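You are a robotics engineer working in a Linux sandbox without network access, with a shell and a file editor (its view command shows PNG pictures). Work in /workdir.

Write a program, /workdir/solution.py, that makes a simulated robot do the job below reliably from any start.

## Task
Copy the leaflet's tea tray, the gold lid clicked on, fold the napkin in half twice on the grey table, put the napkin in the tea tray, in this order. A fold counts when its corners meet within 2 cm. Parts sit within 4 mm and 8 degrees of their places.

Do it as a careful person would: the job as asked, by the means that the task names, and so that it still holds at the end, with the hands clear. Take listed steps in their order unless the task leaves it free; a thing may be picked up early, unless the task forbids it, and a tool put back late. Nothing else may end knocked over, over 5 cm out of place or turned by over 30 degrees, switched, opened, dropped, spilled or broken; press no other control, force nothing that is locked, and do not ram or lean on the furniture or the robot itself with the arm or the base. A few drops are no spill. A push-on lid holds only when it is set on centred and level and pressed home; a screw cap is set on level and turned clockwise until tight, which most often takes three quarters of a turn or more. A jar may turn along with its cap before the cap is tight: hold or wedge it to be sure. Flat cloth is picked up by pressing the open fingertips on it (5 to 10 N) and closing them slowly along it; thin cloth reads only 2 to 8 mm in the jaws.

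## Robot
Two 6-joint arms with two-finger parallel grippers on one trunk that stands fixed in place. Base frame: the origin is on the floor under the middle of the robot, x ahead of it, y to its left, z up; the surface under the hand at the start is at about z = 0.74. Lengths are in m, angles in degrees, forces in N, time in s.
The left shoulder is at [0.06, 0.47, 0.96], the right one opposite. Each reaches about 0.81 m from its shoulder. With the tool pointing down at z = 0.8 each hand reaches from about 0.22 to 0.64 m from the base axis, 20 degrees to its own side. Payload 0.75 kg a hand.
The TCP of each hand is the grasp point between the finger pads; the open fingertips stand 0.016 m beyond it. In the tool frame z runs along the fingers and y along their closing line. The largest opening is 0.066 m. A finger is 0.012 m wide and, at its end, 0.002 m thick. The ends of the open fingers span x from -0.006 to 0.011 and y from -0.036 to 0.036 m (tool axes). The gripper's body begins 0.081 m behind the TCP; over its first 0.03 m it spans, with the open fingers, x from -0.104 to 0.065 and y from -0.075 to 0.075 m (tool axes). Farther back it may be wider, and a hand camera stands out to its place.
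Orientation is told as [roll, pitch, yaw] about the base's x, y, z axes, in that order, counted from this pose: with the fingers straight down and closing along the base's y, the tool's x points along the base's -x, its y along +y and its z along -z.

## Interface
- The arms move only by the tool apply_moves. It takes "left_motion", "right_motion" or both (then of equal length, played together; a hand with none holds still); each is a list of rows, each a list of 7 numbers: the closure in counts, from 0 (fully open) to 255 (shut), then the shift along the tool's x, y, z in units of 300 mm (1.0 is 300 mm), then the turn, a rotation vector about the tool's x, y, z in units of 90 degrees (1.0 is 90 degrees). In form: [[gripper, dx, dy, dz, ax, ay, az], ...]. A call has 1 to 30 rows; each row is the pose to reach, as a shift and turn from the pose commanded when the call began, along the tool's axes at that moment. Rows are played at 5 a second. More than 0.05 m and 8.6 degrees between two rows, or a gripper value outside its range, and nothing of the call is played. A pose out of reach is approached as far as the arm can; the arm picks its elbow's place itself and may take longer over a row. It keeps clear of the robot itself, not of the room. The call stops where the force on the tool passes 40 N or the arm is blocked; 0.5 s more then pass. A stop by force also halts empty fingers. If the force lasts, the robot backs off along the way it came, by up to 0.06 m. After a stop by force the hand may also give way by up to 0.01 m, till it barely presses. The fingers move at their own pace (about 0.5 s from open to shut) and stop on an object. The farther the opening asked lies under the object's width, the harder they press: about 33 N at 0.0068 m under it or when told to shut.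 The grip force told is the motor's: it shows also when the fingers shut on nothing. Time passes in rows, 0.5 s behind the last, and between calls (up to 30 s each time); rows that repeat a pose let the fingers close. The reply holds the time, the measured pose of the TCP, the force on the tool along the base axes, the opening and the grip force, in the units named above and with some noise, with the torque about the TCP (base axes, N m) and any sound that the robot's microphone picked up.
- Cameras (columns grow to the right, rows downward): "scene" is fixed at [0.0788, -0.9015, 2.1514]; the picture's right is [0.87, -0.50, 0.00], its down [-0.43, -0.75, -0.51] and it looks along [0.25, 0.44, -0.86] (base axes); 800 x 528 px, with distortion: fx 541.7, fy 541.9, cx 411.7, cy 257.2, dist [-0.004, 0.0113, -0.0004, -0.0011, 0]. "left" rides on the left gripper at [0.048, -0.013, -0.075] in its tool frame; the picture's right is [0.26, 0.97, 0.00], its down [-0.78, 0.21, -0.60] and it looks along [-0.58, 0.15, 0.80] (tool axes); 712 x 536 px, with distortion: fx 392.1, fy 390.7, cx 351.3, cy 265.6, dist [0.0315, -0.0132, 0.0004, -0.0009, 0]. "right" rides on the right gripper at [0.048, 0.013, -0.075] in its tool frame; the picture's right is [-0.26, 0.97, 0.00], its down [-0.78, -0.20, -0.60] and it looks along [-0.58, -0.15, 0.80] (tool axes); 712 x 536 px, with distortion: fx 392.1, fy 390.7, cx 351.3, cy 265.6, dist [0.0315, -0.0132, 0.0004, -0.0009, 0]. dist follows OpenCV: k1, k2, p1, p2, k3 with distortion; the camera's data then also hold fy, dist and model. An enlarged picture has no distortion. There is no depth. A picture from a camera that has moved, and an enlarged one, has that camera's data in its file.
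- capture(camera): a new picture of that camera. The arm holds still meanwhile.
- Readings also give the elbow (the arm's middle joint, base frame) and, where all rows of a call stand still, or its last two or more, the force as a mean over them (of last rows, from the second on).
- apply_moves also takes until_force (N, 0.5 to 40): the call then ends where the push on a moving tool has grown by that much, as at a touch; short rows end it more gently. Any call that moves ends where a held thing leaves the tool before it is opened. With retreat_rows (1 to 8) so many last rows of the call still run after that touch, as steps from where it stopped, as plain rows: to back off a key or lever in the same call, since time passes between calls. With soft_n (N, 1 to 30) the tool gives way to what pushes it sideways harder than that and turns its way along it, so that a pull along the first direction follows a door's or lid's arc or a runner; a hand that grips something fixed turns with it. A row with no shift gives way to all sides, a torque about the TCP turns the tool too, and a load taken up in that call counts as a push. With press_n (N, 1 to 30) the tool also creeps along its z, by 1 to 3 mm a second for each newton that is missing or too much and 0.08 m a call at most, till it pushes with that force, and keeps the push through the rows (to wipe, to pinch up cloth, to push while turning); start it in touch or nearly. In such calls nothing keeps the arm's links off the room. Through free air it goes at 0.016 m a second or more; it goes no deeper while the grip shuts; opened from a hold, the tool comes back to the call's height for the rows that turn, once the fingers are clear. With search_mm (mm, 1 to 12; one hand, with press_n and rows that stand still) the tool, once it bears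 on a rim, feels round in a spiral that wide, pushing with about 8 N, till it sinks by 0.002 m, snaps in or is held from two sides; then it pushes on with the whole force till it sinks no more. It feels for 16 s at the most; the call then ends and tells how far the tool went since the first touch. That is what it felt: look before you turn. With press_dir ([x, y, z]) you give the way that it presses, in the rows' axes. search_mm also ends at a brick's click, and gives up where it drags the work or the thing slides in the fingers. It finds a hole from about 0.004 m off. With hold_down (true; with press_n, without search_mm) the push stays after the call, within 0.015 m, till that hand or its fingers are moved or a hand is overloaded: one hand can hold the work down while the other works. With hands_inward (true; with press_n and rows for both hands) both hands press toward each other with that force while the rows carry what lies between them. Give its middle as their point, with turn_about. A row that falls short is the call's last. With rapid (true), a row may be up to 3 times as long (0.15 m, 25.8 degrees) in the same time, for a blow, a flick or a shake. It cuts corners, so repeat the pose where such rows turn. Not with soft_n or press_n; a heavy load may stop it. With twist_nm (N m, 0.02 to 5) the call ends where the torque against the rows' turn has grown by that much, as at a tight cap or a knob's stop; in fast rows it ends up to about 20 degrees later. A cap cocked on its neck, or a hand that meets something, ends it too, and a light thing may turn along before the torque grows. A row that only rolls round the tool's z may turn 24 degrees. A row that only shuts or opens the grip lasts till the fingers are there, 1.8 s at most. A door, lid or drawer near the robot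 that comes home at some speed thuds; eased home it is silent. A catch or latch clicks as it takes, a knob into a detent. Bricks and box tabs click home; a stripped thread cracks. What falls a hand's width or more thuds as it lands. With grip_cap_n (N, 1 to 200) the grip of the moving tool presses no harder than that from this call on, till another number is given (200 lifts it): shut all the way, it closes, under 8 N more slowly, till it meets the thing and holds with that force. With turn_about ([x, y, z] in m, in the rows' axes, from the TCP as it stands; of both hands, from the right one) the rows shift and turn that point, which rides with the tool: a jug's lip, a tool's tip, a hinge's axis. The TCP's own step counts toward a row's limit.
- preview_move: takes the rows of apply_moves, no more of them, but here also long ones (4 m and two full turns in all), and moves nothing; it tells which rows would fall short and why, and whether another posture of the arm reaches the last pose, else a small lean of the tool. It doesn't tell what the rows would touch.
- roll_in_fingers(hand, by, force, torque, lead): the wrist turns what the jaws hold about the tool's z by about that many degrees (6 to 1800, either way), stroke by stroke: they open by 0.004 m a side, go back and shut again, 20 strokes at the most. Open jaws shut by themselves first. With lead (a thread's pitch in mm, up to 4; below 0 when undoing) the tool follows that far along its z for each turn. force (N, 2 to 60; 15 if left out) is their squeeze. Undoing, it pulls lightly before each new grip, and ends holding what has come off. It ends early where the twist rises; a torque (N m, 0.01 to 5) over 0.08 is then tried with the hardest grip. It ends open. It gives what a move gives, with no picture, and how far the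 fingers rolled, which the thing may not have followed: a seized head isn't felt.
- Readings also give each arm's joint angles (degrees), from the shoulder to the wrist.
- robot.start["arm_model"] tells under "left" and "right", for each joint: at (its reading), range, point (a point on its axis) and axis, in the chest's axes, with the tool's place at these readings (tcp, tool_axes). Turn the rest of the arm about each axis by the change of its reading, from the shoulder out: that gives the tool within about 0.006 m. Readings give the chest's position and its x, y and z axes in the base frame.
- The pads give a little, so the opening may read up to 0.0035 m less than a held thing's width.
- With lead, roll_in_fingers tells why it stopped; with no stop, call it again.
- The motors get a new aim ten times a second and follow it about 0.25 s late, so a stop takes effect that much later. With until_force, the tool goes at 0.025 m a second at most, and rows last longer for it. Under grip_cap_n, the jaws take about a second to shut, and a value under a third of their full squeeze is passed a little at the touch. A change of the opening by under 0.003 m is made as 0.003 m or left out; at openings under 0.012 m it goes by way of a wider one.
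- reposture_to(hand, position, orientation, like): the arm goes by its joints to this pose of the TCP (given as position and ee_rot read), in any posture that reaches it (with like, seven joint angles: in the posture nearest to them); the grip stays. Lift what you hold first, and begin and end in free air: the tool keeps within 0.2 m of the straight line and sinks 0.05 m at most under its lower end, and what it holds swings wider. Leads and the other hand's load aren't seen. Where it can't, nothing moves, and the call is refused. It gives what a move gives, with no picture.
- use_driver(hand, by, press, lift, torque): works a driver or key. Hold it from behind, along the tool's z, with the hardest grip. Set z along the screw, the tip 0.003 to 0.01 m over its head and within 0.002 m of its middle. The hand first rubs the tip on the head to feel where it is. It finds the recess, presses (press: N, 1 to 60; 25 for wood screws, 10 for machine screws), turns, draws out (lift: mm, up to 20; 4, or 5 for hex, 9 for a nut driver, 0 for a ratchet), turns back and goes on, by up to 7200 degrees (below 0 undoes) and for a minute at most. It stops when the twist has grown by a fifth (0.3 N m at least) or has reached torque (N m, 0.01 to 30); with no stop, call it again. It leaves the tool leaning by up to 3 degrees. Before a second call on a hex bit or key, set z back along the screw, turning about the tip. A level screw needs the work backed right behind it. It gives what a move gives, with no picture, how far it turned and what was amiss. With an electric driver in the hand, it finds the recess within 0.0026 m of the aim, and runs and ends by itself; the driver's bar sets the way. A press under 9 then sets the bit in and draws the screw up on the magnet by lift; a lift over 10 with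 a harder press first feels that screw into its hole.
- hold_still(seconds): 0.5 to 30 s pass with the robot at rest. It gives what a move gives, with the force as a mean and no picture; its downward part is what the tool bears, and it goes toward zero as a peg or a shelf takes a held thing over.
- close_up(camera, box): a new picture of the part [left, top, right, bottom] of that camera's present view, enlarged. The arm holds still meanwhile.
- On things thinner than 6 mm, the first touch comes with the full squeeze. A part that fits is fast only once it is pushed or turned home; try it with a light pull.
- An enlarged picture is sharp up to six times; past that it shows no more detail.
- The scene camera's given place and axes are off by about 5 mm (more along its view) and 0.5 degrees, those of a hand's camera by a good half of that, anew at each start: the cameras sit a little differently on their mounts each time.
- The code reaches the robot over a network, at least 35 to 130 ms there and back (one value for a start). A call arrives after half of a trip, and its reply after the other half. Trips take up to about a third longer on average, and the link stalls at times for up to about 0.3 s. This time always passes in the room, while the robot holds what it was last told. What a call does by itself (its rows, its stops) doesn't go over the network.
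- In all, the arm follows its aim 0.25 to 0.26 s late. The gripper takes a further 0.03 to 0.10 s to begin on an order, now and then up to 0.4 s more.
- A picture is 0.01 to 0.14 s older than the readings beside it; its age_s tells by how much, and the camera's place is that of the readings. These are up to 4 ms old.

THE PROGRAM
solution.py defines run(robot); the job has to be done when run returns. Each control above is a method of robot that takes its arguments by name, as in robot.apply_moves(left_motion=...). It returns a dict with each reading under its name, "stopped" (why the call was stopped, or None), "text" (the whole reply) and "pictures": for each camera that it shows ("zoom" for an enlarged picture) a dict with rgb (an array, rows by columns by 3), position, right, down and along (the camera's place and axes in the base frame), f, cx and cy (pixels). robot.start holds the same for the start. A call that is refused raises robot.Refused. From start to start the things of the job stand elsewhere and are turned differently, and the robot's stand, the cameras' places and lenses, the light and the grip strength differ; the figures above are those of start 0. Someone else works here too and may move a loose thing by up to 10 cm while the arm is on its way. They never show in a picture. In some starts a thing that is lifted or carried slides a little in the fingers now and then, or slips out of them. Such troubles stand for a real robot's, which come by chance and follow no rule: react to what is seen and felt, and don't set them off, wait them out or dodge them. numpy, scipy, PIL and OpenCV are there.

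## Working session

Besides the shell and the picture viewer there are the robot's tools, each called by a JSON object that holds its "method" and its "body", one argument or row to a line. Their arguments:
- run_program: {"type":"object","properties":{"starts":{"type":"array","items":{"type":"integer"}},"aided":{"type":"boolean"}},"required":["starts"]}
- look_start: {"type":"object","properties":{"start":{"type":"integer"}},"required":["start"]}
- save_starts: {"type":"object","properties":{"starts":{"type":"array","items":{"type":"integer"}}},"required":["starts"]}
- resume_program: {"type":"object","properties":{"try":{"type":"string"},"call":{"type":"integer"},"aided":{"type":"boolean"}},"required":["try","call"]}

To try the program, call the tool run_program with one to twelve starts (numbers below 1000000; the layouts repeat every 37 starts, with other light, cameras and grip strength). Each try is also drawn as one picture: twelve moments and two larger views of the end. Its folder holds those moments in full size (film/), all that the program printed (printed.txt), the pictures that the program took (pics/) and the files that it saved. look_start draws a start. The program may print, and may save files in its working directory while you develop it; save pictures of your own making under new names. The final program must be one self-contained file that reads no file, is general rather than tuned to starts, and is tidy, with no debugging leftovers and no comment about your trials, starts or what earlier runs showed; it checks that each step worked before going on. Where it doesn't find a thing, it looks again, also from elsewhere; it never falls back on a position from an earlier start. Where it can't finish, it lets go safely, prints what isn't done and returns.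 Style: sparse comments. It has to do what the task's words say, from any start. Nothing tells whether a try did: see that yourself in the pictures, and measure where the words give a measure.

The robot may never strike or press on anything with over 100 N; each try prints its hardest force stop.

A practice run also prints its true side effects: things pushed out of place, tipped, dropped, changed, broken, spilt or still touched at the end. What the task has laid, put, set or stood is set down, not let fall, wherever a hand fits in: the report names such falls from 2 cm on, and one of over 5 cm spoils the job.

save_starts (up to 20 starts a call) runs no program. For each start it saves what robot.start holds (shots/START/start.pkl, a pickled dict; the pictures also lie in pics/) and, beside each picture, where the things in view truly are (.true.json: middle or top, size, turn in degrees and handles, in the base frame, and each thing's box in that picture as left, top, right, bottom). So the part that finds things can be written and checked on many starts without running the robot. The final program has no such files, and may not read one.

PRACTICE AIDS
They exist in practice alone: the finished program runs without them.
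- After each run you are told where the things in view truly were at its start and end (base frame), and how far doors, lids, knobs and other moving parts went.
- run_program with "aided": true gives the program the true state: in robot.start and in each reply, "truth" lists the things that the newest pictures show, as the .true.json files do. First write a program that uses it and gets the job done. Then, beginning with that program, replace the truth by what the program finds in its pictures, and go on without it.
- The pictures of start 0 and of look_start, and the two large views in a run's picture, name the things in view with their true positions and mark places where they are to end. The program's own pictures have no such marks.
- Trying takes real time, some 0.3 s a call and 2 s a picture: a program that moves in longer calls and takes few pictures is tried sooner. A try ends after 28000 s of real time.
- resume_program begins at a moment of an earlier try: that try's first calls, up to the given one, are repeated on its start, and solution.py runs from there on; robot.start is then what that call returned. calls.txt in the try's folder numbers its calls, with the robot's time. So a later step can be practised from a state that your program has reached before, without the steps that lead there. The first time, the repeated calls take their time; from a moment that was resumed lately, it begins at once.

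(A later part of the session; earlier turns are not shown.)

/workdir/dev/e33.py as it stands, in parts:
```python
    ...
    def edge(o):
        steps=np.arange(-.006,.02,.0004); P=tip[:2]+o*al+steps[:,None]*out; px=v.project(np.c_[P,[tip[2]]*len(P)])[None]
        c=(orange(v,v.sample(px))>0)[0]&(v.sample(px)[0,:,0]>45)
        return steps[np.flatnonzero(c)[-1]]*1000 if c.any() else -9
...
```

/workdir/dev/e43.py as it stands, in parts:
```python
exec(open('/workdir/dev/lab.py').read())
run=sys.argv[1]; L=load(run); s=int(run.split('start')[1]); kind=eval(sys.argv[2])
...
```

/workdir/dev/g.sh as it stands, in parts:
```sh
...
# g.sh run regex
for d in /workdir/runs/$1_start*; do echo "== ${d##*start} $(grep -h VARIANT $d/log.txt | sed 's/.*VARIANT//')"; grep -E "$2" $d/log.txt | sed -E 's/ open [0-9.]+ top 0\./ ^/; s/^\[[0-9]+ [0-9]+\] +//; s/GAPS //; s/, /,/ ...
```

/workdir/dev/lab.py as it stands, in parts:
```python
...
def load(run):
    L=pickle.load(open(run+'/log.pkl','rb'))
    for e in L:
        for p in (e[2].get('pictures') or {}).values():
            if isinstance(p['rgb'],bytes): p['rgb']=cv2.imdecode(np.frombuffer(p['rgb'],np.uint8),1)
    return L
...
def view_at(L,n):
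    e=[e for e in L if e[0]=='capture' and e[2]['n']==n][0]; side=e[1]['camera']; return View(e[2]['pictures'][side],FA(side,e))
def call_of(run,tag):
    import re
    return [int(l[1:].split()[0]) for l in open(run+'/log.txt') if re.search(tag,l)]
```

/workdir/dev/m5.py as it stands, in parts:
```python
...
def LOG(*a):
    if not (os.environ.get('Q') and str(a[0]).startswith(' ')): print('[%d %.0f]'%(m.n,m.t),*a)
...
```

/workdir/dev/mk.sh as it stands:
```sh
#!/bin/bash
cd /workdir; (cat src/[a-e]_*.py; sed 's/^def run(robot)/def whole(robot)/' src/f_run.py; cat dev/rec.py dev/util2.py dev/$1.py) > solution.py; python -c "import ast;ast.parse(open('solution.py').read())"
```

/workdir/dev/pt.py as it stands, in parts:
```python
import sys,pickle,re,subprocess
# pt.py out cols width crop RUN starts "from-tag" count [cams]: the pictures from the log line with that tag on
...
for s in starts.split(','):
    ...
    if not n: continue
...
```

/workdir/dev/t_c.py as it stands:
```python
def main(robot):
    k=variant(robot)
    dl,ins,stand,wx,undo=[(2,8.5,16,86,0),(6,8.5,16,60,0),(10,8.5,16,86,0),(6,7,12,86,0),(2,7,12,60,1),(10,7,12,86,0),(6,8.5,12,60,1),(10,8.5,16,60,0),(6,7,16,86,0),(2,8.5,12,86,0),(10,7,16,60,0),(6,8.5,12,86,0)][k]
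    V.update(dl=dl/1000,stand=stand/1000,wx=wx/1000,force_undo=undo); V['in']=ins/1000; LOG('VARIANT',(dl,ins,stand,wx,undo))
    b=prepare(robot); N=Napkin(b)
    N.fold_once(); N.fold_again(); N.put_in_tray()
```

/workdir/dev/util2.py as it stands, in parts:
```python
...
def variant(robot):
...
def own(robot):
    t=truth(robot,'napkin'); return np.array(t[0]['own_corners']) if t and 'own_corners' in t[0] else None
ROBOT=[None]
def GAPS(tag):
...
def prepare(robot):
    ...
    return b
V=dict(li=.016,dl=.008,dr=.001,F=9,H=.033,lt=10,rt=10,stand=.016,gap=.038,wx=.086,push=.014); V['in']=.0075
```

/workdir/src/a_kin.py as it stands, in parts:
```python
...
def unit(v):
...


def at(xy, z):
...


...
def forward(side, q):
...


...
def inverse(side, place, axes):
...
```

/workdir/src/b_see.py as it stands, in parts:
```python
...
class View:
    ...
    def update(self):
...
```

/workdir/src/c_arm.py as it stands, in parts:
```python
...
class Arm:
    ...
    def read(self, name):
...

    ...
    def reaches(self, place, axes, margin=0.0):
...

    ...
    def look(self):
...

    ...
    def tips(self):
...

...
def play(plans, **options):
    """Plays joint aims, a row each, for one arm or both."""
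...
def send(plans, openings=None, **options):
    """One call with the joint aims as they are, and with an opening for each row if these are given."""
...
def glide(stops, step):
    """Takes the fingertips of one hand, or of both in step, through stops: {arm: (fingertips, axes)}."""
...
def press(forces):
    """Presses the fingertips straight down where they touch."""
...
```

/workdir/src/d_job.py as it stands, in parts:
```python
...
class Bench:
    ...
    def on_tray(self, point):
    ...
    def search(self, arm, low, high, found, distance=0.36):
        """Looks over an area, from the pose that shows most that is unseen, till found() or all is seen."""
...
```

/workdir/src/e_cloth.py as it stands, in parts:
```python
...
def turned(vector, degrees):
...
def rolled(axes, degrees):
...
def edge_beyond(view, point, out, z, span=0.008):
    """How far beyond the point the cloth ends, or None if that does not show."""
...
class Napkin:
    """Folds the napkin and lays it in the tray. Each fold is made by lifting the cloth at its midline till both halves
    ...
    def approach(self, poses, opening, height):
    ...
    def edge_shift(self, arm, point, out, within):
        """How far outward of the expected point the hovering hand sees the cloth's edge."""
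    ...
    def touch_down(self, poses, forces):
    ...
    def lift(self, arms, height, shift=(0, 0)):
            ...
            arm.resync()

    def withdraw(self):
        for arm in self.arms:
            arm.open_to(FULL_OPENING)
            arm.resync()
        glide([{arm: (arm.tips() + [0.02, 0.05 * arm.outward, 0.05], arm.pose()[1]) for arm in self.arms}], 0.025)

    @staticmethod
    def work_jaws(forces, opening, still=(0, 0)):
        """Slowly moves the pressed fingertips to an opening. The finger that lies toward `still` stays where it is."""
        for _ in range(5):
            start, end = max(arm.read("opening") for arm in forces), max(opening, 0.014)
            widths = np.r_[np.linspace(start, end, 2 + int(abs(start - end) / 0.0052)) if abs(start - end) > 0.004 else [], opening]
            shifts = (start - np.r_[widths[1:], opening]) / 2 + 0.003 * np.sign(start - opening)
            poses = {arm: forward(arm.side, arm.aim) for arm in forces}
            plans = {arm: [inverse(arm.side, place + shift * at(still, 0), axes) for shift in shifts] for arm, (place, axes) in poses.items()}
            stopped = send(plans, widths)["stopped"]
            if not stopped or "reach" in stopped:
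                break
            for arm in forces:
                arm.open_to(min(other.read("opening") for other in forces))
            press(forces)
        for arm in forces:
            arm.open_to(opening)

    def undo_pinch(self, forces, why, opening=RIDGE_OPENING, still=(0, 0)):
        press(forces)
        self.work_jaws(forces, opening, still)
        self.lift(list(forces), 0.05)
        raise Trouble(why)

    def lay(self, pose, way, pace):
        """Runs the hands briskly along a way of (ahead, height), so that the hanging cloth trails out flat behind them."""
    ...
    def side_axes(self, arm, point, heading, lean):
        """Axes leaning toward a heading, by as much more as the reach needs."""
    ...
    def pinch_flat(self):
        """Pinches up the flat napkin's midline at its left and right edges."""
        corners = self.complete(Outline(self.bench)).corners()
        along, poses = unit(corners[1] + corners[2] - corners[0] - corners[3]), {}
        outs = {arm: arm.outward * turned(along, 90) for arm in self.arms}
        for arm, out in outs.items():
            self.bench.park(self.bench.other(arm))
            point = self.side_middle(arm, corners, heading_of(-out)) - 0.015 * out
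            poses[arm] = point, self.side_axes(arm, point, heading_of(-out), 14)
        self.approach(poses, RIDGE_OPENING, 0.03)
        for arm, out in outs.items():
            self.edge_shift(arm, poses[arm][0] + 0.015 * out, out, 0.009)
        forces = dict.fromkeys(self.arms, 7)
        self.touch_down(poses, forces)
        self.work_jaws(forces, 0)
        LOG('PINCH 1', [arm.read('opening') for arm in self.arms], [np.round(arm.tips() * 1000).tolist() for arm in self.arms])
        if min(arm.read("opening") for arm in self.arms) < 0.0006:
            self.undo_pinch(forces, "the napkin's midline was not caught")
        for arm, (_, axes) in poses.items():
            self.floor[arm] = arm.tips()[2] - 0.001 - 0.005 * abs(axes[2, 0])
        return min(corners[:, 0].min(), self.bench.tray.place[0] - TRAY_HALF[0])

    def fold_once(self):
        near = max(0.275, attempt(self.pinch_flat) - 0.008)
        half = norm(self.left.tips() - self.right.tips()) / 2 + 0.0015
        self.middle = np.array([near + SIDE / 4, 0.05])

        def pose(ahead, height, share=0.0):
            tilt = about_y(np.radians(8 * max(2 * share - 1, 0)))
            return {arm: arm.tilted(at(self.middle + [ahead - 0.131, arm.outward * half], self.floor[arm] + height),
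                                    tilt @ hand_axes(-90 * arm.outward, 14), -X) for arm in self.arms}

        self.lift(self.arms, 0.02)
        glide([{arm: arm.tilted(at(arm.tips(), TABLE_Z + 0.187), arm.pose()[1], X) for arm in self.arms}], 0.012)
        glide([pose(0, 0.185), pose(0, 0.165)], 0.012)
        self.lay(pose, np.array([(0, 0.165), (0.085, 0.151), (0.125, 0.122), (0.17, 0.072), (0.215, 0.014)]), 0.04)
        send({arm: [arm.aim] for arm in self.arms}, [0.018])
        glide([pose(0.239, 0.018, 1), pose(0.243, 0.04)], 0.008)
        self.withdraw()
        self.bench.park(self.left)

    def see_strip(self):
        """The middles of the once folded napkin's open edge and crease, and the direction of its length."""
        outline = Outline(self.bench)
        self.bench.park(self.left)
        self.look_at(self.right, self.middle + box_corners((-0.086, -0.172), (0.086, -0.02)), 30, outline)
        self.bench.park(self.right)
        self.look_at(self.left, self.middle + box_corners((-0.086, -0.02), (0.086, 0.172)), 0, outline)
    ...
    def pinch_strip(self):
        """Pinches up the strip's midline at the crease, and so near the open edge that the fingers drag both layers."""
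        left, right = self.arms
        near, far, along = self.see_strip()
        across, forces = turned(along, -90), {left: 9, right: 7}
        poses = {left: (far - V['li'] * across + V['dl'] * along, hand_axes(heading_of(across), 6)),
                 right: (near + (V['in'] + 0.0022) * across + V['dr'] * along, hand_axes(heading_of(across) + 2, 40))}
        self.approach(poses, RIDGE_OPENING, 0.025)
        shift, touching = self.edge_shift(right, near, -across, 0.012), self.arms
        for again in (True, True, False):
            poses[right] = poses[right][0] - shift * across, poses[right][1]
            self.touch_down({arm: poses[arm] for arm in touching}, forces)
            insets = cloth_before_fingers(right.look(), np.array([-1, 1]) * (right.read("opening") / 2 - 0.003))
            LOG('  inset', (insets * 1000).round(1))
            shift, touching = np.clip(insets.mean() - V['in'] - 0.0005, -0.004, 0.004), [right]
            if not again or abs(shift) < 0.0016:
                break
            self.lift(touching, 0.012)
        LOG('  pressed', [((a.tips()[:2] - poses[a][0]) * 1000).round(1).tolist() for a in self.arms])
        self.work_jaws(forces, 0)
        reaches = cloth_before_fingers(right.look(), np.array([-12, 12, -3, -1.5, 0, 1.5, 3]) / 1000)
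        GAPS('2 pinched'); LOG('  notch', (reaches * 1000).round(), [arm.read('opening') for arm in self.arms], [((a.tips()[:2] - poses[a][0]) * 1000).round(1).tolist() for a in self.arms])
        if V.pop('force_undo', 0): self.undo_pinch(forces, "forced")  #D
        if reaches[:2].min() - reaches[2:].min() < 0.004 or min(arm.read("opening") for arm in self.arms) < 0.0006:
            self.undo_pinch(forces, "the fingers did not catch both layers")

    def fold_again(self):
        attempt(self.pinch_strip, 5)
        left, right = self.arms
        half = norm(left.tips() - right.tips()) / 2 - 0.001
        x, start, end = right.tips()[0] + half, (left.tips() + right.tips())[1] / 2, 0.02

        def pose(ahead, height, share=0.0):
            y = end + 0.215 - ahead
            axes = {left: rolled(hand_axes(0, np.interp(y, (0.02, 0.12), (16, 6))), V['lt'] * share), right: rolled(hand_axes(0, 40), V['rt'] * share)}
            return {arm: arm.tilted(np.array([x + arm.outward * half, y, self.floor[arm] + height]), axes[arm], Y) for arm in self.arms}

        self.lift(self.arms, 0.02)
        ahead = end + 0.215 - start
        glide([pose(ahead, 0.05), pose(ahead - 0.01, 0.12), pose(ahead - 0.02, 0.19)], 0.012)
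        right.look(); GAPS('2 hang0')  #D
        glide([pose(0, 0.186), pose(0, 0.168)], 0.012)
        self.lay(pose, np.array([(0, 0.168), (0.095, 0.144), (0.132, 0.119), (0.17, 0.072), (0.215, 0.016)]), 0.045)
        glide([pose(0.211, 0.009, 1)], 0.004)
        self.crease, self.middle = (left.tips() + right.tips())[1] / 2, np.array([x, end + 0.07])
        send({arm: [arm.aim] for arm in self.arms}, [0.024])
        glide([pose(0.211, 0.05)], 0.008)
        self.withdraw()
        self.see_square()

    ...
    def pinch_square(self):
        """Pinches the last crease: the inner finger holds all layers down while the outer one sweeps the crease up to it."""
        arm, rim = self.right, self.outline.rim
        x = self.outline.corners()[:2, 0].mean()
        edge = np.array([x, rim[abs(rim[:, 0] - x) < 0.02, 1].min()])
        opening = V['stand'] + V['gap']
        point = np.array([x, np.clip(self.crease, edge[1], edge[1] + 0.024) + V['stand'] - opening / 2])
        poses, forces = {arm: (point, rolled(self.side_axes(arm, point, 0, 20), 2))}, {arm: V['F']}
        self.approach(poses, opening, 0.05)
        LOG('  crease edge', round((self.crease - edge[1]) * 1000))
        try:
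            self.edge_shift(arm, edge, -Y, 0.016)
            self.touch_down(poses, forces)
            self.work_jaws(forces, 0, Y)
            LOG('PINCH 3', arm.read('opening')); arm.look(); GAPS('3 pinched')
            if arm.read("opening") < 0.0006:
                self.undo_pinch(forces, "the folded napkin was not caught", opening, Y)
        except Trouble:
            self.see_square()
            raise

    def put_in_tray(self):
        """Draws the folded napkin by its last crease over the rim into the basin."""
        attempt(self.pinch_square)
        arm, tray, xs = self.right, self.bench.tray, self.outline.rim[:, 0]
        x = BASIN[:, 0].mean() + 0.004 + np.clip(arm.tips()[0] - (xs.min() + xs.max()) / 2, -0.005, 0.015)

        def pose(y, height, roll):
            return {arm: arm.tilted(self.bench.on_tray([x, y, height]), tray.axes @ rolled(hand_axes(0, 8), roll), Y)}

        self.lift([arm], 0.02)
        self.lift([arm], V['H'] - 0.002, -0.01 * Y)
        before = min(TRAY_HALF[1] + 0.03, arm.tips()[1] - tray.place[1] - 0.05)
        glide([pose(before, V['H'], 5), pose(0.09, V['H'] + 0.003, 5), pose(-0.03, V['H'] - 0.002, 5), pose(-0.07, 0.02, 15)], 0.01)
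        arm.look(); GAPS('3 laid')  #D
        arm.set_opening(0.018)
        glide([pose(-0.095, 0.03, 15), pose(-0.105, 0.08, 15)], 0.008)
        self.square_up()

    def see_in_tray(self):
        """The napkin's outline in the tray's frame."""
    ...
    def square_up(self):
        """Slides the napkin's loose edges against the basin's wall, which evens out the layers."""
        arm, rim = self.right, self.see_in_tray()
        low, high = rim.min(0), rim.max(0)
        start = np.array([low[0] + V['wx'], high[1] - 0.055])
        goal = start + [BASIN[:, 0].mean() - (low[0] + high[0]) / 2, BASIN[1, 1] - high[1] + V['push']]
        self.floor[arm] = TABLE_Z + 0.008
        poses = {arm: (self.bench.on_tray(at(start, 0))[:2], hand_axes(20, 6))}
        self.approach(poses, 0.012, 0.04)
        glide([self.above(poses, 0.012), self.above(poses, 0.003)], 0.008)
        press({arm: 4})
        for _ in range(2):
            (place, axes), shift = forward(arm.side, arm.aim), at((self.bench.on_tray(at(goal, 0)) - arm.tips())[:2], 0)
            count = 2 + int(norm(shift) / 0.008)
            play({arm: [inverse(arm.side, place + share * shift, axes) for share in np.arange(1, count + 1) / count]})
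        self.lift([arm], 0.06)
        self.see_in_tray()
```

```bash
cd /workdir; grep -n -i -A22 "def nudge" runs/047_start12/solution.py | cut -c1-190; for s in 12 86 123 160 197; do echo == $s; grep -hE "FOLD|nudge|NUDGE|PINCH 3|3 pin|3 la|IN TRAY|VARI" runs/047_start$s/log.txt | sed -E 's/, /,/g; s/ (open|top).*//' | cut -c1-120; done; tail -n 2 runs/050_start12/log.txt | cut -c1-100;  tail -n 1 runs/051_start8/log.txt | cut -c1-100
```

```text
1826:    def nudge(self, arm, outer, inward, closing, force, tag, opening=0.05):
1827-        headings = [(heading_of(inward) + side - arm.bearing(outer) + 180) % 360 - 180 for side in (-90, 90)]
1828-        heading = arm.bearing(outer) + min(headings, key=lambda h: abs(h - 10 * arm.outward))
1829-        poses = {arm: (outer + opening / 2 * inward, hand_axes(heading, 6))}
1830-        self.approach(poses, opening, 0.04)
1831-        glide([self.above(poses, 0.012), self.above(poses, 0.003)], 0.008)
1832-        press({arm: force})
1833-        self.work_jaws({arm: force}, opening - closing, inward, extra=0.001)
1834-        arm.look(); GAPS('  closed')
1835-        self.lift([arm], 0.05)
1836-        arm.look(); GAPS('NUDGE %s %d' % (tag, closing * 1000)); LOG('  spread', SPREAD())
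1837-
1838-    def square(self, arm, kind, closing, guess):
1839-        for op in kind:
1840-            k = OWN()
1841-            e = guess if k is None else np.array([k[:, 0].min(), k[:, 1].max()])
1842-            inset, inward = {'d': ((.008, -.008), unit(X - Y)), 'D': ((.016, -.016), unit(X - Y)), 'y': ((.028, -.005), -Y), 'x': ((.005, -.022), X)}[op]
1843-            self.nudge(arm, e + inset, inward, closing, 5, op)
1844-
1845-    def to_wall(self, push, guess):
1846-        arm, tray, k = self.right, self.bench.tray, OWN()
1847-        e = guess if k is None else np.array([k[:, 0].min(), k[:, 1].max()])
1848-        corner = (tray.place + tray.axes @ [BASIN[:, 0].min(), BASIN[:, 1].max(), 0])[:2]
== 12
[0 0] VARIANT ('d',16,18,'w',12)
[51 106] FOLD 1 GAPS [[6,-7,0],[6,-1,0],[-6,-342,0],[-6,-336,0]]
[82 164] FOLD 2 GAPS [[18,2,0],[-8,60,0],[26,-60,0],[0,-2,0]]
[89 180] NUDGE d 16 GAPS [[15,8,1],[-9,61,0],[24,-56,0],[0,-3,-1]]
[99 197] PINCH 3 0.0026 inner moved [ 5.8 -1.8]
[100 197] 3 pinched GAPS [[15,6,1],[-12,62,0],[27,-58,0],[0,-2,-1]]
[105 211] 3 laid GAPS [[17,12,1],[1,19,0],[12,-7,0],[-4,0,-1]]
[109 218] IN TRAY GAPS [[17,11,1],[2,19,0],[12,-8,0],[-3,0,-1]]
== 86
[0 0] VARIANT ('yx',16,18,'D',22)
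[51 104] FOLD 1 GAPS [[17,1,0],[5,2,-1],[5,-342,1],[-7,-341,0]]
[79 157] FOLD 2 GAPS [[206,49,9],[115,-16,0],[23,-1,0],[-68,-66,-9]]
[86 168] NUDGE y 16 GAPS [[205,45,9],[114,-19,0],[23,-2,0],[-68,-66,-9]]
[93 180] NUDGE x 16 GAPS [[205,45,9],[114,-19,0],[23,-2,0],[-68,-66,-9]]
[103 198] PINCH 3 0.002 inner moved [ 4.8 -1.6]
[104 198] 3 pinched GAPS [[207,53,9],[116,-13,0],[23,1,0],[-68,-65,-9]]
[109 212] 3 laid GAPS [[126,86,-3],[142,84,14],[16,3,-15],[32,1,2]]
[113 219] IN TRAY GAPS [[132,82,-14],[142,83,13],[16,4,-15],[26,5,12]]
[120 231] NUDGE D 22 GAPS [[132,82,-14],[142,83,13],[16,3,-15],[26,4,12]]
== 123
[0 0] VARIANT ('xy',16,22,'w',12)
[52 113] FOLD 1 GAPS [[13,-1,0],[8,2,-2],[3,-339,2],[-2,-336,0]]
[80 166] FOLD 2 GAPS [[203,48,7],[180,-29,0],[20,-4,0],[-3,-81,-7]]
[87 177] NUDGE x 16 GAPS [[203,48,7],[180,-29,0],[20,-4,0],[-3,-81,-7]]
[94 189] NUDGE y 16 GAPS [[203,46,7],[180,-30,0],[20,-5,0],[-3,-81,-7]]
[104 204] PINCH 3 0.0021 inner moved [ 6.2 -1.3]
[105 204] 3 pinched GAPS [[213,60,6],[187,-19,0],[22,-2,-1],[-4,-81,-7]]
[110 218] 3 laid GAPS [[180,112,-6],[195,108,11],[16,4,-17],[31,0,0]]
[114 224] IN TRAY GAPS [[180,111,-7],[195,108,11],[16,3,-17],[31,0,1]]
== 160
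[0 0] VARIANT ('d',24,22,'w',20)
[57 121] FOLD 1 GAPS [[9,-2,0],[3,2,-1],[0,-337,1],[-6,-333,0]]
[85 172] FOLD 2 GAPS [[16,4,0],[16,39,0],[11,-39,0],[11,-4,0]]
[92 186] NUDGE d 24 GAPS [[8,11,0],[17,38,0],[2,-30,0],[11,-3,0]]
[102 207] PINCH 3 0.0072 inner moved [4.3 1.4]
[103 207] 3 pinched GAPS [[9,10,0],[14,44,0],[6,-36,0],[11,-2,0]]
[108 221] 3 laid GAPS [[9,27,-12],[7,39,0],[12,-12,-13],[10,0,-1]]
[112 228] IN TRAY GAPS [[13,26,-5],[9,38,0],[15,-12,-6],[11,0,-1]]
== 197
[0 0] VARIANT ('D',24,18,'yx',20)
[50 99] FOLD 1 GAPS [[3,-6,0],[5,0,-1],[-6,-341,1],[-4,-335,0]]
[77 154] FOLD 2 GAPS [[14,-2,0],[7,5,0],[24,-10,0],[17,-3,0]]
[84 165] NUDGE D 24 GAPS [[10,-1,0],[6,7,0],[22,-7,0],[18,1,0]]
[94 182] PINCH 3 0.0034 inner moved [ 7.9 -0.5]
[95 182] 3 pinched GAPS [[13,9,0],[7,8,0],[25,2,0],[19,1,0]]
[100 195] 3 laid GAPS [[14,22,0],[6,5,0],[24,19,0],[16,2,0]]
[104 202] IN TRAY GAPS [[14,21,0],[6,5,0],[24,18,0],[16,2,0]]
[111 213] NUDGE y 20 GAPS [[16,20,-15],[6,2,0],[26,20,-15],[16,2,0]]
[119 224] NUDGE x 20 GAPS [[15,19,-6],[6,3,0],[24,17,-6],[15,1,0]]
[113 235]   in tray [ 16. 114.] [-16.   3.] [183. 175.] 0
[113 235] IN TRAY GAPS [[18,10,1],[6,12,0],[9,-2,0],[-3,0,-1]] S 20 top 0.768
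[445 740] IN TRAY GAPS [[20,25,0],[2,17,0],[29,11,0],[11,3,0]] S 41 top 0.77
```

```bash
cd /workdir; cat > dev/e44.py <<'E'
import re,sys,glob,ast
for r in sys.argv[1:]:
  for d in sorted(glob.glob(f'/workdir/runs/{r}_start*')):
    T=open(d+'/log.txt').read()
    if 'PINCH 3' not in T: continue
    v=re.search(r'VARIANT (.*)',T); i=T.rfind('crease edge'); S=T[i:]
    ce=int(re.search(r'crease edge (-?\d+)',S)[1]); sh=re.search(r'edge right (\S+)',S)[1]; op=re.search(r'PINCH 3 (\S+)',S)[1]
    g=lambda t:ast.literal_eval(re.search(t+r' GAPS (\S+)',T)[1])
    a,b,c=g('FOLD 2'),g('3 pinched'),g('3 laid'); top=re.search(r'FOLD 2 .* top (\S+)',T)[1]
    print(d[-12:],v and v[1],'ce',ce,'shift',sh,'open',op,'top',top,'f2',a[0][:2],a[1][:2],'| d0',[b[0][k]-a[0][k] for k in(0,1)],[c[0][k]-b[0][k] for k in(0,1,2)],'d1',[c[1][k]-a[1][k] for k in (0,1)])
E
python dev/e44.py 050 051
```

```text
/050_start12 (2, 8.5, 16, 86, 0) ce 28 shift -5.8 open 0.0052 top 0.759 f2 [16, 1] [6, 24] | d0 [0, 1] [-2, 3, 0] d1 [-1, -9]
050_start123 (6, 7, 12, 86, 0) ce 29 shift -5.4 open 0.0022 top 0.772 f2 [17, 1] [3, 13] | d0 [0, 4] [1, 12, -9] d1 [-3, -9]
050_start160 (2, 7, 12, 60, 1) ce 29 shift -1.8 open 0.0104 top 0.766 f2 [19, 4] [-1, 7] | d0 [0, 1] [-6, 0, -17] d1 [2, -4]
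050_start197 (10, 7, 12, 86, 0) ce 28 shift -1.8 open 0.0077 top 0.776 f2 [16, -2] [12, 16] | d0 [0, 2] [1, 5, 2] d1 [-6, -3]
050_start234 (6, 8.5, 12, 60, 1) ce 35 shift -1.8 open 0.011 top 0.77 f2 [17, -1] [5, 27] | d0 [0, 2] [8, 19, 0] d1 [3, -1]
050_start271 (10, 8.5, 16, 60, 0) ce 30 shift -2.6 open 0.0081 top 0.774 f2 [15, -1] [8, 7] | d0 [2, 9] [1, -3, 1] d1 [0, 1]
050_start308 (6, 7, 16, 86, 0) ce 24 shift -3.4 open 0.0058 top 0.765 f2 [15, 0] [4, 13] | d0 [4, 9] [1, 4, 0] d1 [1, -7]
050_start345 (2, 8.5, 12, 86, 0) ce 26 shift -1.4 open 0.006 top 0.769 f2 [19, 4] [5, 18] | d0 [2, 9] [12, 12, 0] d1 [1, 0]
050_start382 (10, 7, 16, 60, 0) ce 28 shift -5.0 open 0.0118 top 0.775 f2 [10, 4] [3, 19] | d0 [0, 0] [5, 6, 0] d1 [-2, 0]
050_start419 (6, 8.5, 12, 86, 0) ce 27 shift -3.0 open 0.0027 top 0.768 f2 [20, 4] [6, 13] | d0 [0, 4] [-1, -1, 0] d1 [-2, -13]
/050_start49 (6, 8.5, 16, 60, 0) ce 25 shift -0.2 open 0.0088 top 0.765 f2 [20, 2] [6, 18] | d0 [1, 6] [5, 8, 1] d1 [-1, -5]
/050_start86 (10, 8.5, 16, 86, 0) ce 27 shift -0.2 open 0.0105 top 0.767 f2 [14, 0] [9, 20] | d0 [0, 3] [3, 9, 1] d1 [-3, -1]
/051_start10 None ce 29 shift -0.2 open 0.01 top 0.774 f2 [14, 4] [-5, 32] | d0 [1, 3] [17, 36, 1] d1 [1, 1]
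/051_start11 None ce 20 shift 1.4 open 0.0076 top 0.777 f2 [12, 1] [-5, 23] | d0 [1, 0] [7, 7, 0] d1 [6, -7]
/051_start14 None ce 25 shift -1.0 open 0.0027 top 0.768 f2 [23, 2] [7, 14] | d0 [-1, 3] [15, 28, 1] d1 [-2, -5]
/051_start17 None ce 23 shift -1.4 open 0.003 top 0.78 f2 [12, -1] [-6, 15] | d0 [1, 2] [8, 14, 2] d1 [1, -5]
/051_start19 None ce 18 shift -1.4 open 0.0027 top 0.766 f2 [-18, -5] [-30, 12] | d0 [6, 6] [4, 4, 0] d1 [-2, -8]
/051_start24 None ce 21 shift -0.6 open 0.003 top 0.765 f2 [15, 2] [10, 22] | d0 [0, 2] [0, -2, 1] d1 [3, -4]
/051_start29 None ce 20 shift -1.8 open 0.0062 top 0.77 f2 [16, 3] [5, 9] | d0 [2, 6] [0, 25, -14] d1 [-1, -5]
/051_start30 None ce 20 shift 0.6 open 0.0064 top 0.771 f2 [11, 1] [11, 23] | d0 [2, 5] [-1, 8, 0] d1 [-3, -6]
s/051_start8 None ce 20 shift -0.6 open 0.0073 top 0.771 f2 [13, 2] [5, 20] | d0 [0, 6] [1, 20, -18] d1 [-4, -2]
```

```bash
cd /workdir; python dev/pt.py dev/n110.jpg 4 480 - 051 10,14,29,8,17,24 "3 laid" 4 2>&1 | tail -3
```

```text
20
```

View /workdir/dev/n110.jpg

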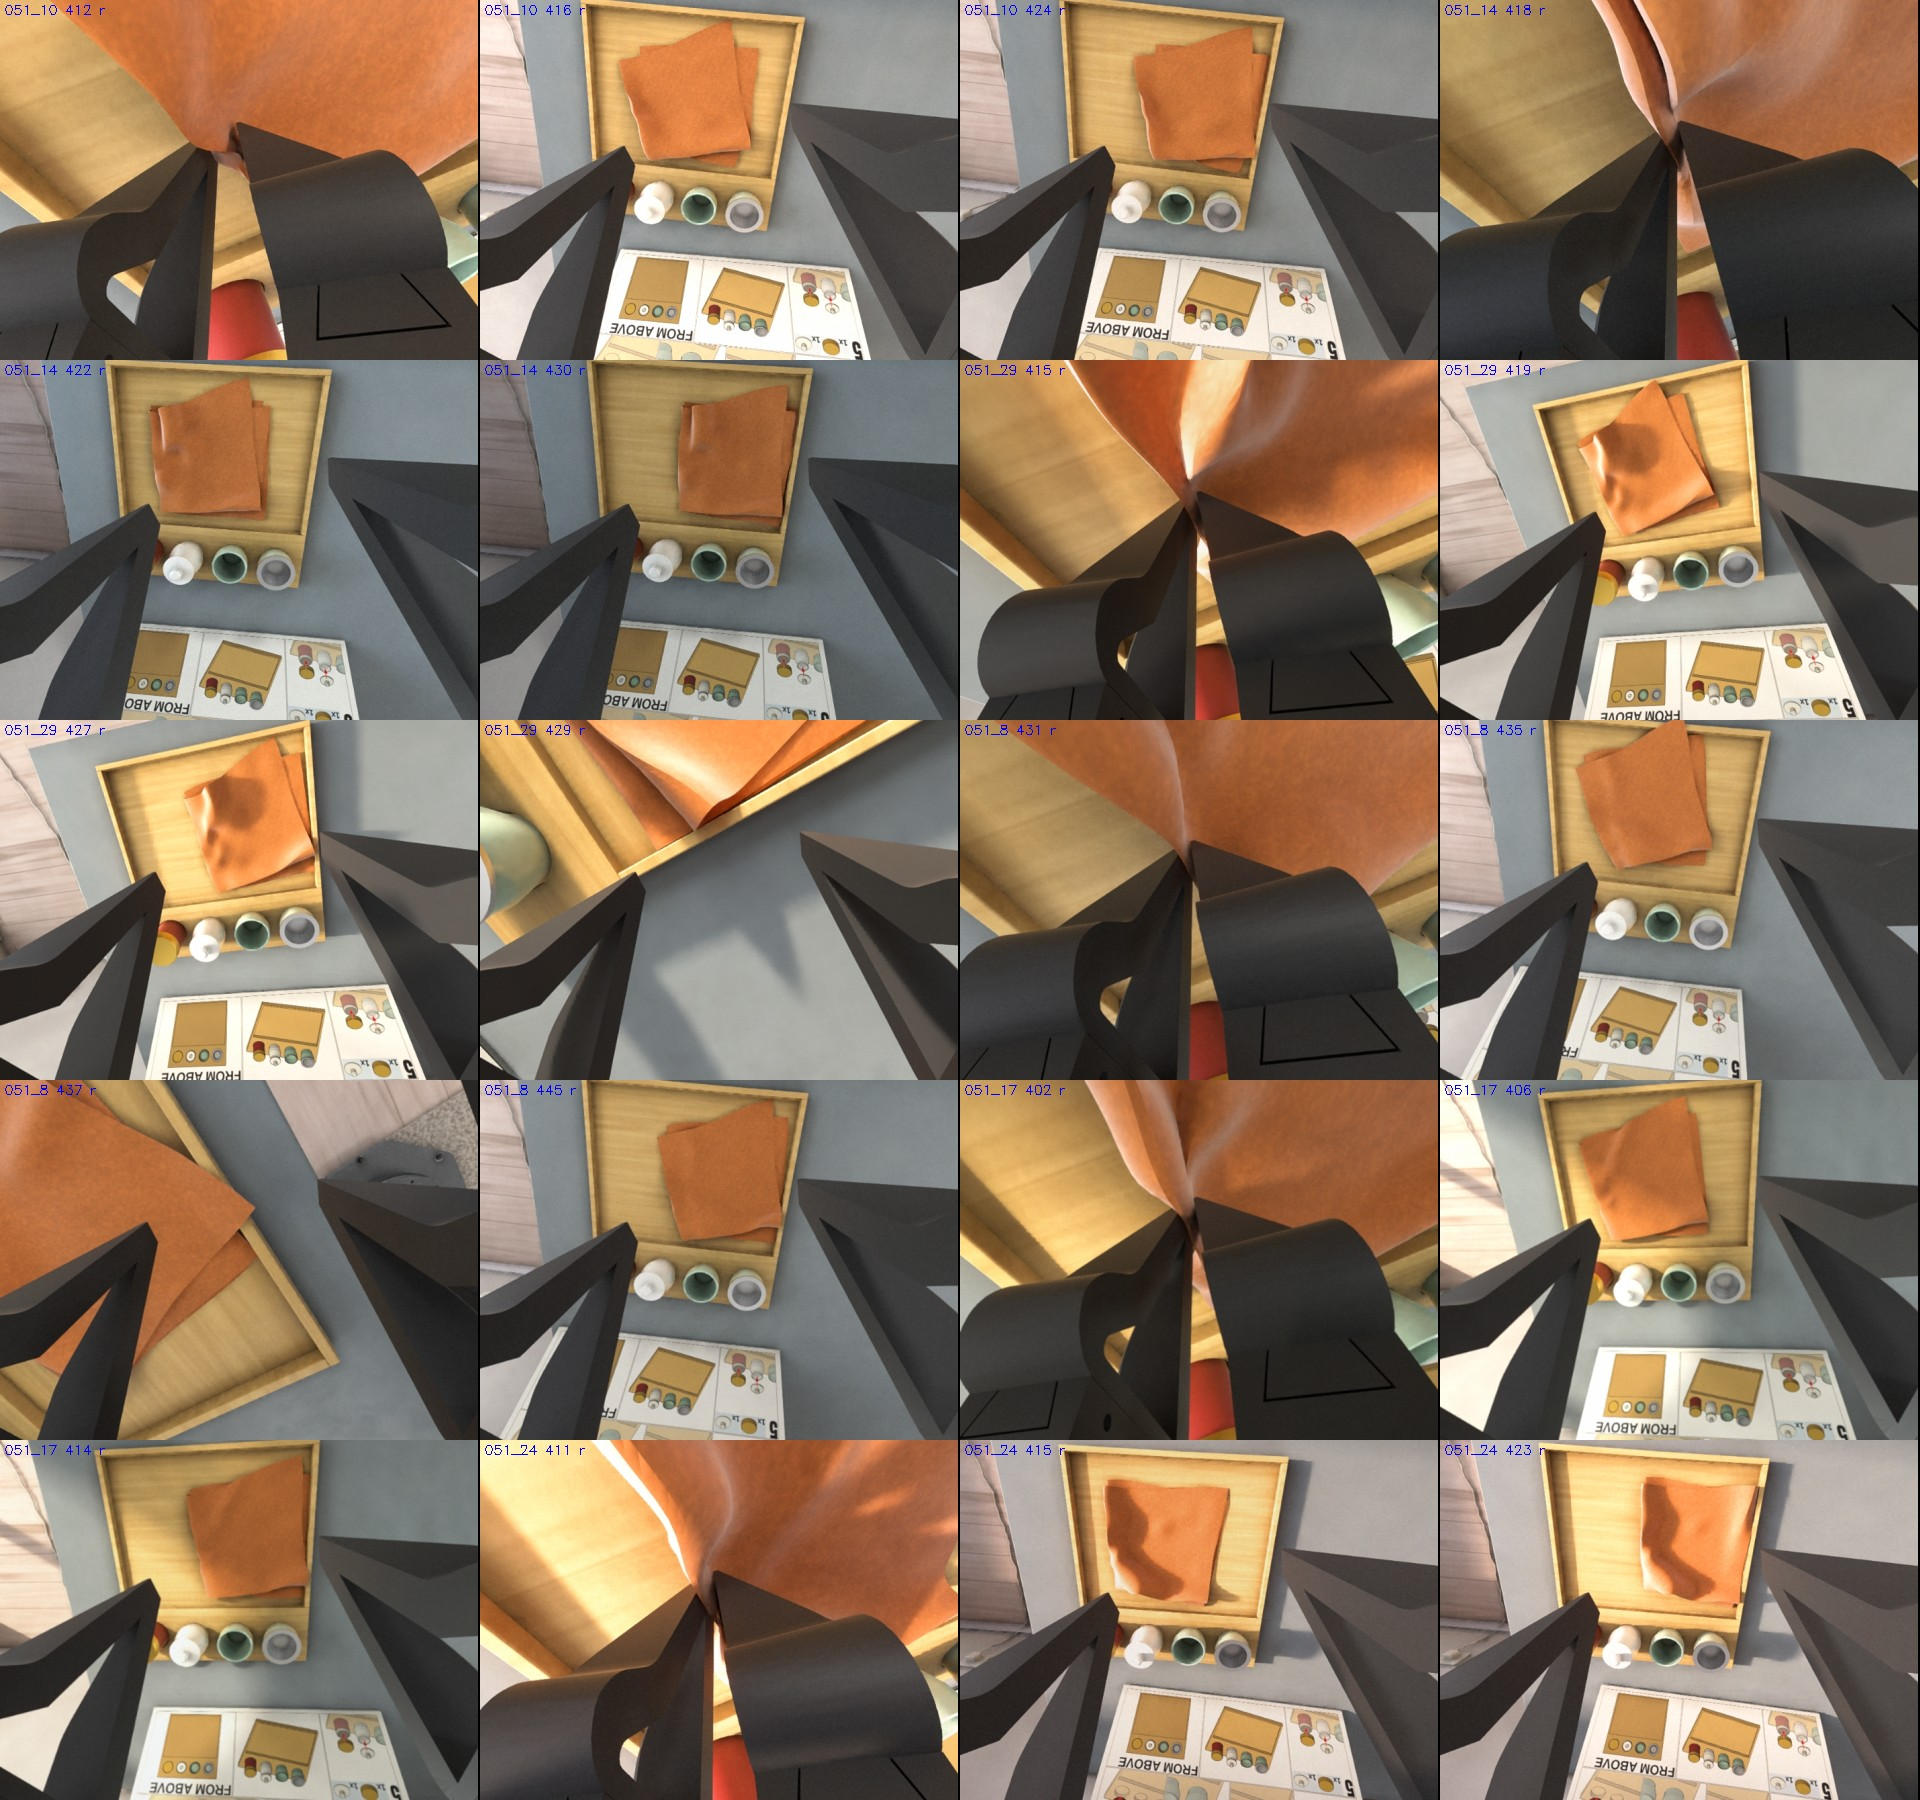

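```bash
cd /workdir; cat > dev/e45.py <<'E'
exec(open('/workdir/dev/lab.py').read())
import re,ast
class B:
    def __init__(s): pass
    def over_tray(s,p,m=0): return np.zeros(p.shape[:-1],bool)|(p[...,1]<-.135)
    def obstacles(s): return []
for r in sys.argv[1:]:
  for d in sorted(glob.glob(f'/workdir/runs/{r}_start*')):
    T=open(d+'/log.txt').read()
    if 'FOLD 2' not in T or 'forced' in open(d+'/printed.txt').read(): continue
    L=load(d); n0=call_of(d,'FOLD 1')[0]; n1=call_of(d,'PINCH 1')[-1]
    caps=[e for e in L if e[0]=='capture' and n1<e[2]['n']<=n0]
    k=np.array([t for t in caps[-1][2]['truth'] if t['name']=='napkin'][0]['own_corners'])
    out=[]
    for e in caps[:2]:
        v=view_at(L,e[2]['n']); side=v.arm.side
        pts=(k[0],k[3]) if side=='left' else (k[1],k[2]); o=unit((k[0]+k[3]-k[1]-k[2])[:2])*(1 if side=='left' else -1); ac=turned(o,-90 if side=='left' else 90)
        p=max(pts,key=lambda p:p[:2]@o)[:2]+.04*ac; q=min(pts,key=lambda p:p[:2]@ac)[:2]-.1*o
        a=edge_beyond(v,p,o,.742); b=edge_beyond(v,q,-ac,.742)
        out.append((side[0],a and round(a*1000*o[1],1),b and round(-b*1000,1)))
    v=re.search(r'VARIANT (.*)',T); g=ast.literal_eval(re.search(r'FOLD 2 GAPS (\S+)',T)[1]); h=ast.literal_eval(re.search(r'hang0 GAPS (\S+)',T)[1])
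    print(d[-7:],v and v[1][:4],out,re.search(r'strip (\[.*?\])',T)[1],'half',g[3][:2],g[2][0],'hang',h[3][0], re.search(r'notch.*\] (\[\[.*)',T)[1])
E
time python dev/e45.py 050 051
```

```text
start12 (2,  [('r', np.float64(4.6), np.float64(1.8)), ('l', np.float64(-2.2), np.float64(-4.2))] [180. 354.] half [3, 1] 13 hang -4 [[0.7, -1.2], [2.5, 2.4]]
tart123 (6,  [('r', np.float64(4.6), np.float64(3.4)), ('l', np.float64(-2.2), np.float64(-1.8))] [176. 350.] half [-4, 0] 10 hang -4 [[-0.8, -1.8], [2.3, 3.0]]
tart197 (10, [('r', np.float64(3.8), np.float64(3.8)), ('l', np.float64(-1.4), np.float64(-3.0))] [177. 353.] half [-3, -1] 1 hang -6 [[-0.0, -0.4], [3.0, 2.3]]
tart271 (10, [('r', np.float64(3.4), np.float64(1.4)), ('l', np.float64(-2.6), np.float64(-0.2))] [177. 349.] half [-2, -3] 5 hang -3 [[1.0, -2.6], [1.7, 2.6]]
tart308 (6,  [('r', np.float64(5.0), np.float64(3.0)), ('l', np.float64(-1.8), np.float64(-1.0))] [176. 349.] half [2, 1] 13 hang -1 [[1.3, -4.0], [2.6, 1.5]]
tart345 (2,  [('r', np.float64(3.8), np.float64(5.4)), ('l', np.float64(-1.8), np.float64(0.6))] [177. 353.] half [-1, 1] 13 hang -6 [[0.5, -2.3], [2.5, 2.7]]
tart382 (10, [('r', np.float64(5.0), np.float64(3.8)), ('l', np.float64(-1.0), np.float64(-0.6))] [179. 354.] half [-23, -2] -16 hang -27 [[2.0, -1.6], [1.8, 1.3]]
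tart419 (6,  [('r', np.float64(4.2), np.float64(1.0)), ('l', np.float64(-1.8), np.float64(-3.4))] [179. 348.] half [0, -4] 14 hang 1 [[0.9, -3.0], [3.6, 2.8]]
start49 (6,  [('r', np.float64(5.8), np.float64(1.0)), ('l', np.float64(1.4), np.float64(-5.0))] [180. 355.] half [-1, -1] 13 hang -4 [[2.7, -1.4], [1.9, 0.8]]
start86 (10, [('r', np.float64(3.4), np.float64(4.2)), ('l', np.float64(-2.6), np.float64(-2.2))] [178. 356.] half [-9, -5] -4 hang -6 [[-0.4, -3.0], [4.0, 1.6]]
start10 None [('r', np.float64(3.0), np.float64(-2.6)), ('l', np.float64(-3.4), np.float64(-5.0))] [177. 349.] half [11, -3] 30 hang 10 [[1.7, 0.1], [1.6, 0.6]]
start11 None [('r', np.float64(0.6), np.float64(-0.6)), ('l', np.float64(-5.4), np.float64(-3.8))] [176. 351.] half [13, 0] 30 hang 12 [[1.5, -1.7], [1.3, 3.0]]
start14 None [('r', np.float64(-2.2), np.float64(1.8)), ('l', np.float64(-6.6), np.float64(1.4))] [175. 349.] half [-3, -2] 13 hang -7 [[0.5, -0.1], [1.1, -2.1]]
start17 None [('r', np.float64(1.0), np.float64(1.8)), ('l', np.float64(-5.8), np.float64(-3.4))] [178. 352.] half [4, -1] 22 hang 4 [[0.0, -0.9], [2.4, 3.0]]
start19 None [('r', np.float64(5.0), np.float64(3.4)), ('l', np.float64(-7.4), np.float64(-8.2))] [187. 346.] half [-4, -1] 8 hang -8 [[0.6, -2.1], [0.3, 0.8]]
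start24 None [('r', np.float64(-18.6), np.float64(6.2)), ('l', np.float64(-5.8), np.float64(5.8))] [178. 352.] half [7, -3] 12 hang 5 [[3.4, -3.4], [3.9, 2.7]]
start29 None [('r', np.float64(1.8), np.float64(-2.6)), ('l', np.float64(-3.0), np.float64(-6.2))] [181. 355.] half [5, -5] 16 hang 4 [[0.9, -1.8], [1.5, 3.0]]
start30 None [('r', np.float64(0.2), np.float64(5.0)), ('l', np.float64(-3.0), np.float64(3.0))] [178. 352.] half [20, -8] 20 hang 11 [[1.8, -0.5], [5.4, 4.9]]
_start8 None [('r', np.float64(0.6), np.float64(-1.4)), ('l', np.float64(-3.8), np.float64(-2.2))] [178. 351.] half [12, 1] 20 hang 8 [[0.3, -2.5], [0.9, 1.6]]
real	0m14.059s
user	0m13.714s
sys	0m0.611s
```

```bash
cd /workdir; cp -r src dev/old/src_0045; python - <<'E'
import re
p='src/e_cloth.py'; s=open(p).read()
s=s.replace('''    def undo_pinch(self, forces''','''    @staticmethod
    def slide(shifts, force):
        """Presses the fingertips on the cloth and slides them along the table."""
        goals = {arm: arm.tips()[:2] + shift for arm, shift in shifts.items()}
        press(dict.fromkeys(goals, force))
        for _ in range(3):
            shifts = {arm: at(goal - arm.tips()[:2], 0) for arm, goal in goals.items()}
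            LOG('  slide', [(shift[:2] * 1000).round(1).tolist() for shift in shifts.values()])
            longest, poses = max(map(norm, shifts.values())), {arm: forward(arm.side, arm.aim) for arm in goals}
            if longest < 0.0015:
                break
            shares = np.linspace(0, 1, 3 + int(longest / 0.008))[1:]
            play({arm: [inverse(arm.side, place + share * shifts[arm], axes) for share in shares] for arm, (place, axes) in poses.items()})

    def undo_pinch(self, forces''')
s=s.replace('''        glide([pose(0.239, 0.018, 1), pose(0.243, 0.04)], 0.008)
        self.withdraw()
''','''        glide([pose(0.239, 0.018, 1), pose(0.243, 0.04)], 0.008)
        if V['s']:
            half -= V['sy']
            glide([pose(0.243 - V['sx'], 0.04)], 0.02)
            self.left.look(); GAPS('1 laid')  #D
            glide([pose(0.243 - V['sx'], 0.012), pose(0.243 - V['sx'], 0.003)], 0.008)
            self.slide(dict.fromkeys(self.arms, V['s'] * X), 4)
            self.lift(self.arms, 0.03)
        self.withdraw()
''')
s=s.replace('''        if reaches[:2].min() - reaches[2:].min() < 0.004 or''','''        if V.get('no_undo'): return  #D
        if reaches[:2].min() - reaches[2:].min() < 0.004 or''')
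s=s.replace('''        self.lay(pose, np.array([(0, 0.168), (0.095, 0.144), (0.132, 0.119), (0.17, 0.072), (0.215, 0.016)]), 0.045)
        glide([pose(0.211, 0.009, 1)], 0.004)
        self.crease, self.middle = (left.tips() + right.tips())[1] / 2, np.array([x, end + 0.07])
        send({arm: [arm.aim] for arm in self.arms}, [0.024])
        glide([pose(0.211, 0.05)], 0.008)
''','''        self.lay(pose, np.array([(0, 0.168), (0.095, 0.144), (0.132, 0.119), (0.17, 0.072), (0.215, 0.016 + 0.3 * V['drag'])]), 0.045)
        right.look(); GAPS('2 laid')  #D
        stop = 0.211 + V['drag']
        glide([pose(stop, 0.009, 1)], 0.004 + 0.1 * V['drag'])
        right.look(); GAPS('2 down')  #D
        self.crease, self.middle = (left.tips() + right.tips())[1] / 2, np.array([x, end - V['drag'] + 0.07])
        send({arm: [arm.aim] for arm in self.arms}, [0.024])
        glide([pose(stop, 0.05, V['keep'])], 0.008)
''')
a=s.index("        opening = V['stand'] + V['gap']"); b=s.index("            self.touch_down(poses, forces)\n            self.work_jaws(forces, 0, Y)")
s=s[:a]+'''        opening = V['stand'] + V['gap']
        point = edge + (V['stand'] - opening / 2) * Y
        axes, forces = rolled(self.side_axes(arm, point, 0, 20), 2), {arm: V['F']}
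        self.approach({arm: (point, axes)}, opening, 0.05)
        LOG('  crease edge', round((self.crease - edge[1]) * 1000))
        try:
            poses = {arm: (point - self.edge_shift(arm, edge, -Y, 0.018) * Y, axes)}
'''+s[b:]
s=s.replace('''        self.lift([arm], V['H'] - 0.002, -0.01 * Y)
''','''        self.lift([arm], V['H'] - 0.002, -0.01 * Y)
        arm.look(); GAPS('3 lifted')  #D
''')
a=s.index("        press({arm: 4})\n"); b=s.index("        self.lift([arm], 0.06)\n        self.see_in_tray()")
s=s[:a]+"        self.slide({arm: (self.bench.on_tray(at(goal, 0)) - arm.tips())[:2]}, 4)\n"+s[b:]
open(p,'w').write(s)
p='dev/util2.py'; s=open(p).read()
s=s.replace("stand=.016,gap=.038,wx=.086,push=.014)","stand=.018,gap=.02,wx=.086,push=.014,s=.01,sx=.08,sy=.025,drag=0,keep=0)")
open(p,'w').write(s)
open('dev/t_c.py','w').write('''def main(robot):
    k=variant(robot)
    v=[(7,5,10,0,12),(7,7.5,25,0,18),(7,10,10,40,24),(11,5,25,40,18),(11,7.5,10,0,24),(11,10,25,0,12),(11,7.5,25,40,12),(11,12,10,40,18),(16,5,10,0,18),(16,7.5,10,40,12),(16,10,25,40,24),(16,7.5,25,0,24)][k]
    s,ins,rt,drag,stand=v
    V.update(dl=.006,s=s/1000,rt=rt,drag=drag/1000,stand=stand/1000,no_undo=1); V['in']=ins/1000; LOG('VARIANT',v)
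    b=prepare(robot); N=Napkin(b)
    N.fold_once(); N.fold_again(); N.put_in_tray()
''')
E
dev/mk.sh t_c; for k in 3 8; do K=$k Q=1 timeout 250 python dev/m5.py 49 t_c 2>&1 | tail -n 25 | cut -c1-160 & done; wait
```

```text
[0 0] VARIANT (16, 5, 10, 0, 18)
[13 21] left sees tray 0.84 446
[36 66] PINCH 1 [0.002, 0.002] [[449.0, 250.0, 741.0], [443.0, -73.0, 741.0]]
[44 103] 1 laid
[56 135] FOLD 1
[73 164] 2 pinched
[76 175] 2 hang0
[79 188] 2 laid
[81 191] 2 down
[88 212] FOLD 2
[95 223] PINCH 3 0.002
[96 223] 3 pinched
[99 226] 3 lifted
[102 235] 3 laid
[108 247] IN TRAY
[118 266] IN TRAY
real 23 sim 266 calls 118 
[0 0] VARIANT (11, 5, 25, 40, 18)
[13 21] left sees tray 0.84 446
[36 66] PINCH 1 [0.002, 0.002] [[449.0, 250.0, 741.0], [443.0, -73.0, 741.0]]
[44 103] 1 laid
[56 134] FOLD 1
[73 163] 2 pinched
[76 175] 2 hang0
[79 187] 2 laid
[81 192] 2 down
[88 213] FOLD 2
[95 223] PINCH 3 0.002
[96 223] 3 pinched
[99 227] 3 lifted
[102 236] 3 laid
[108 247] IN TRAY
[118 266] IN TRAY
real 25 sim 266 calls 118 
```

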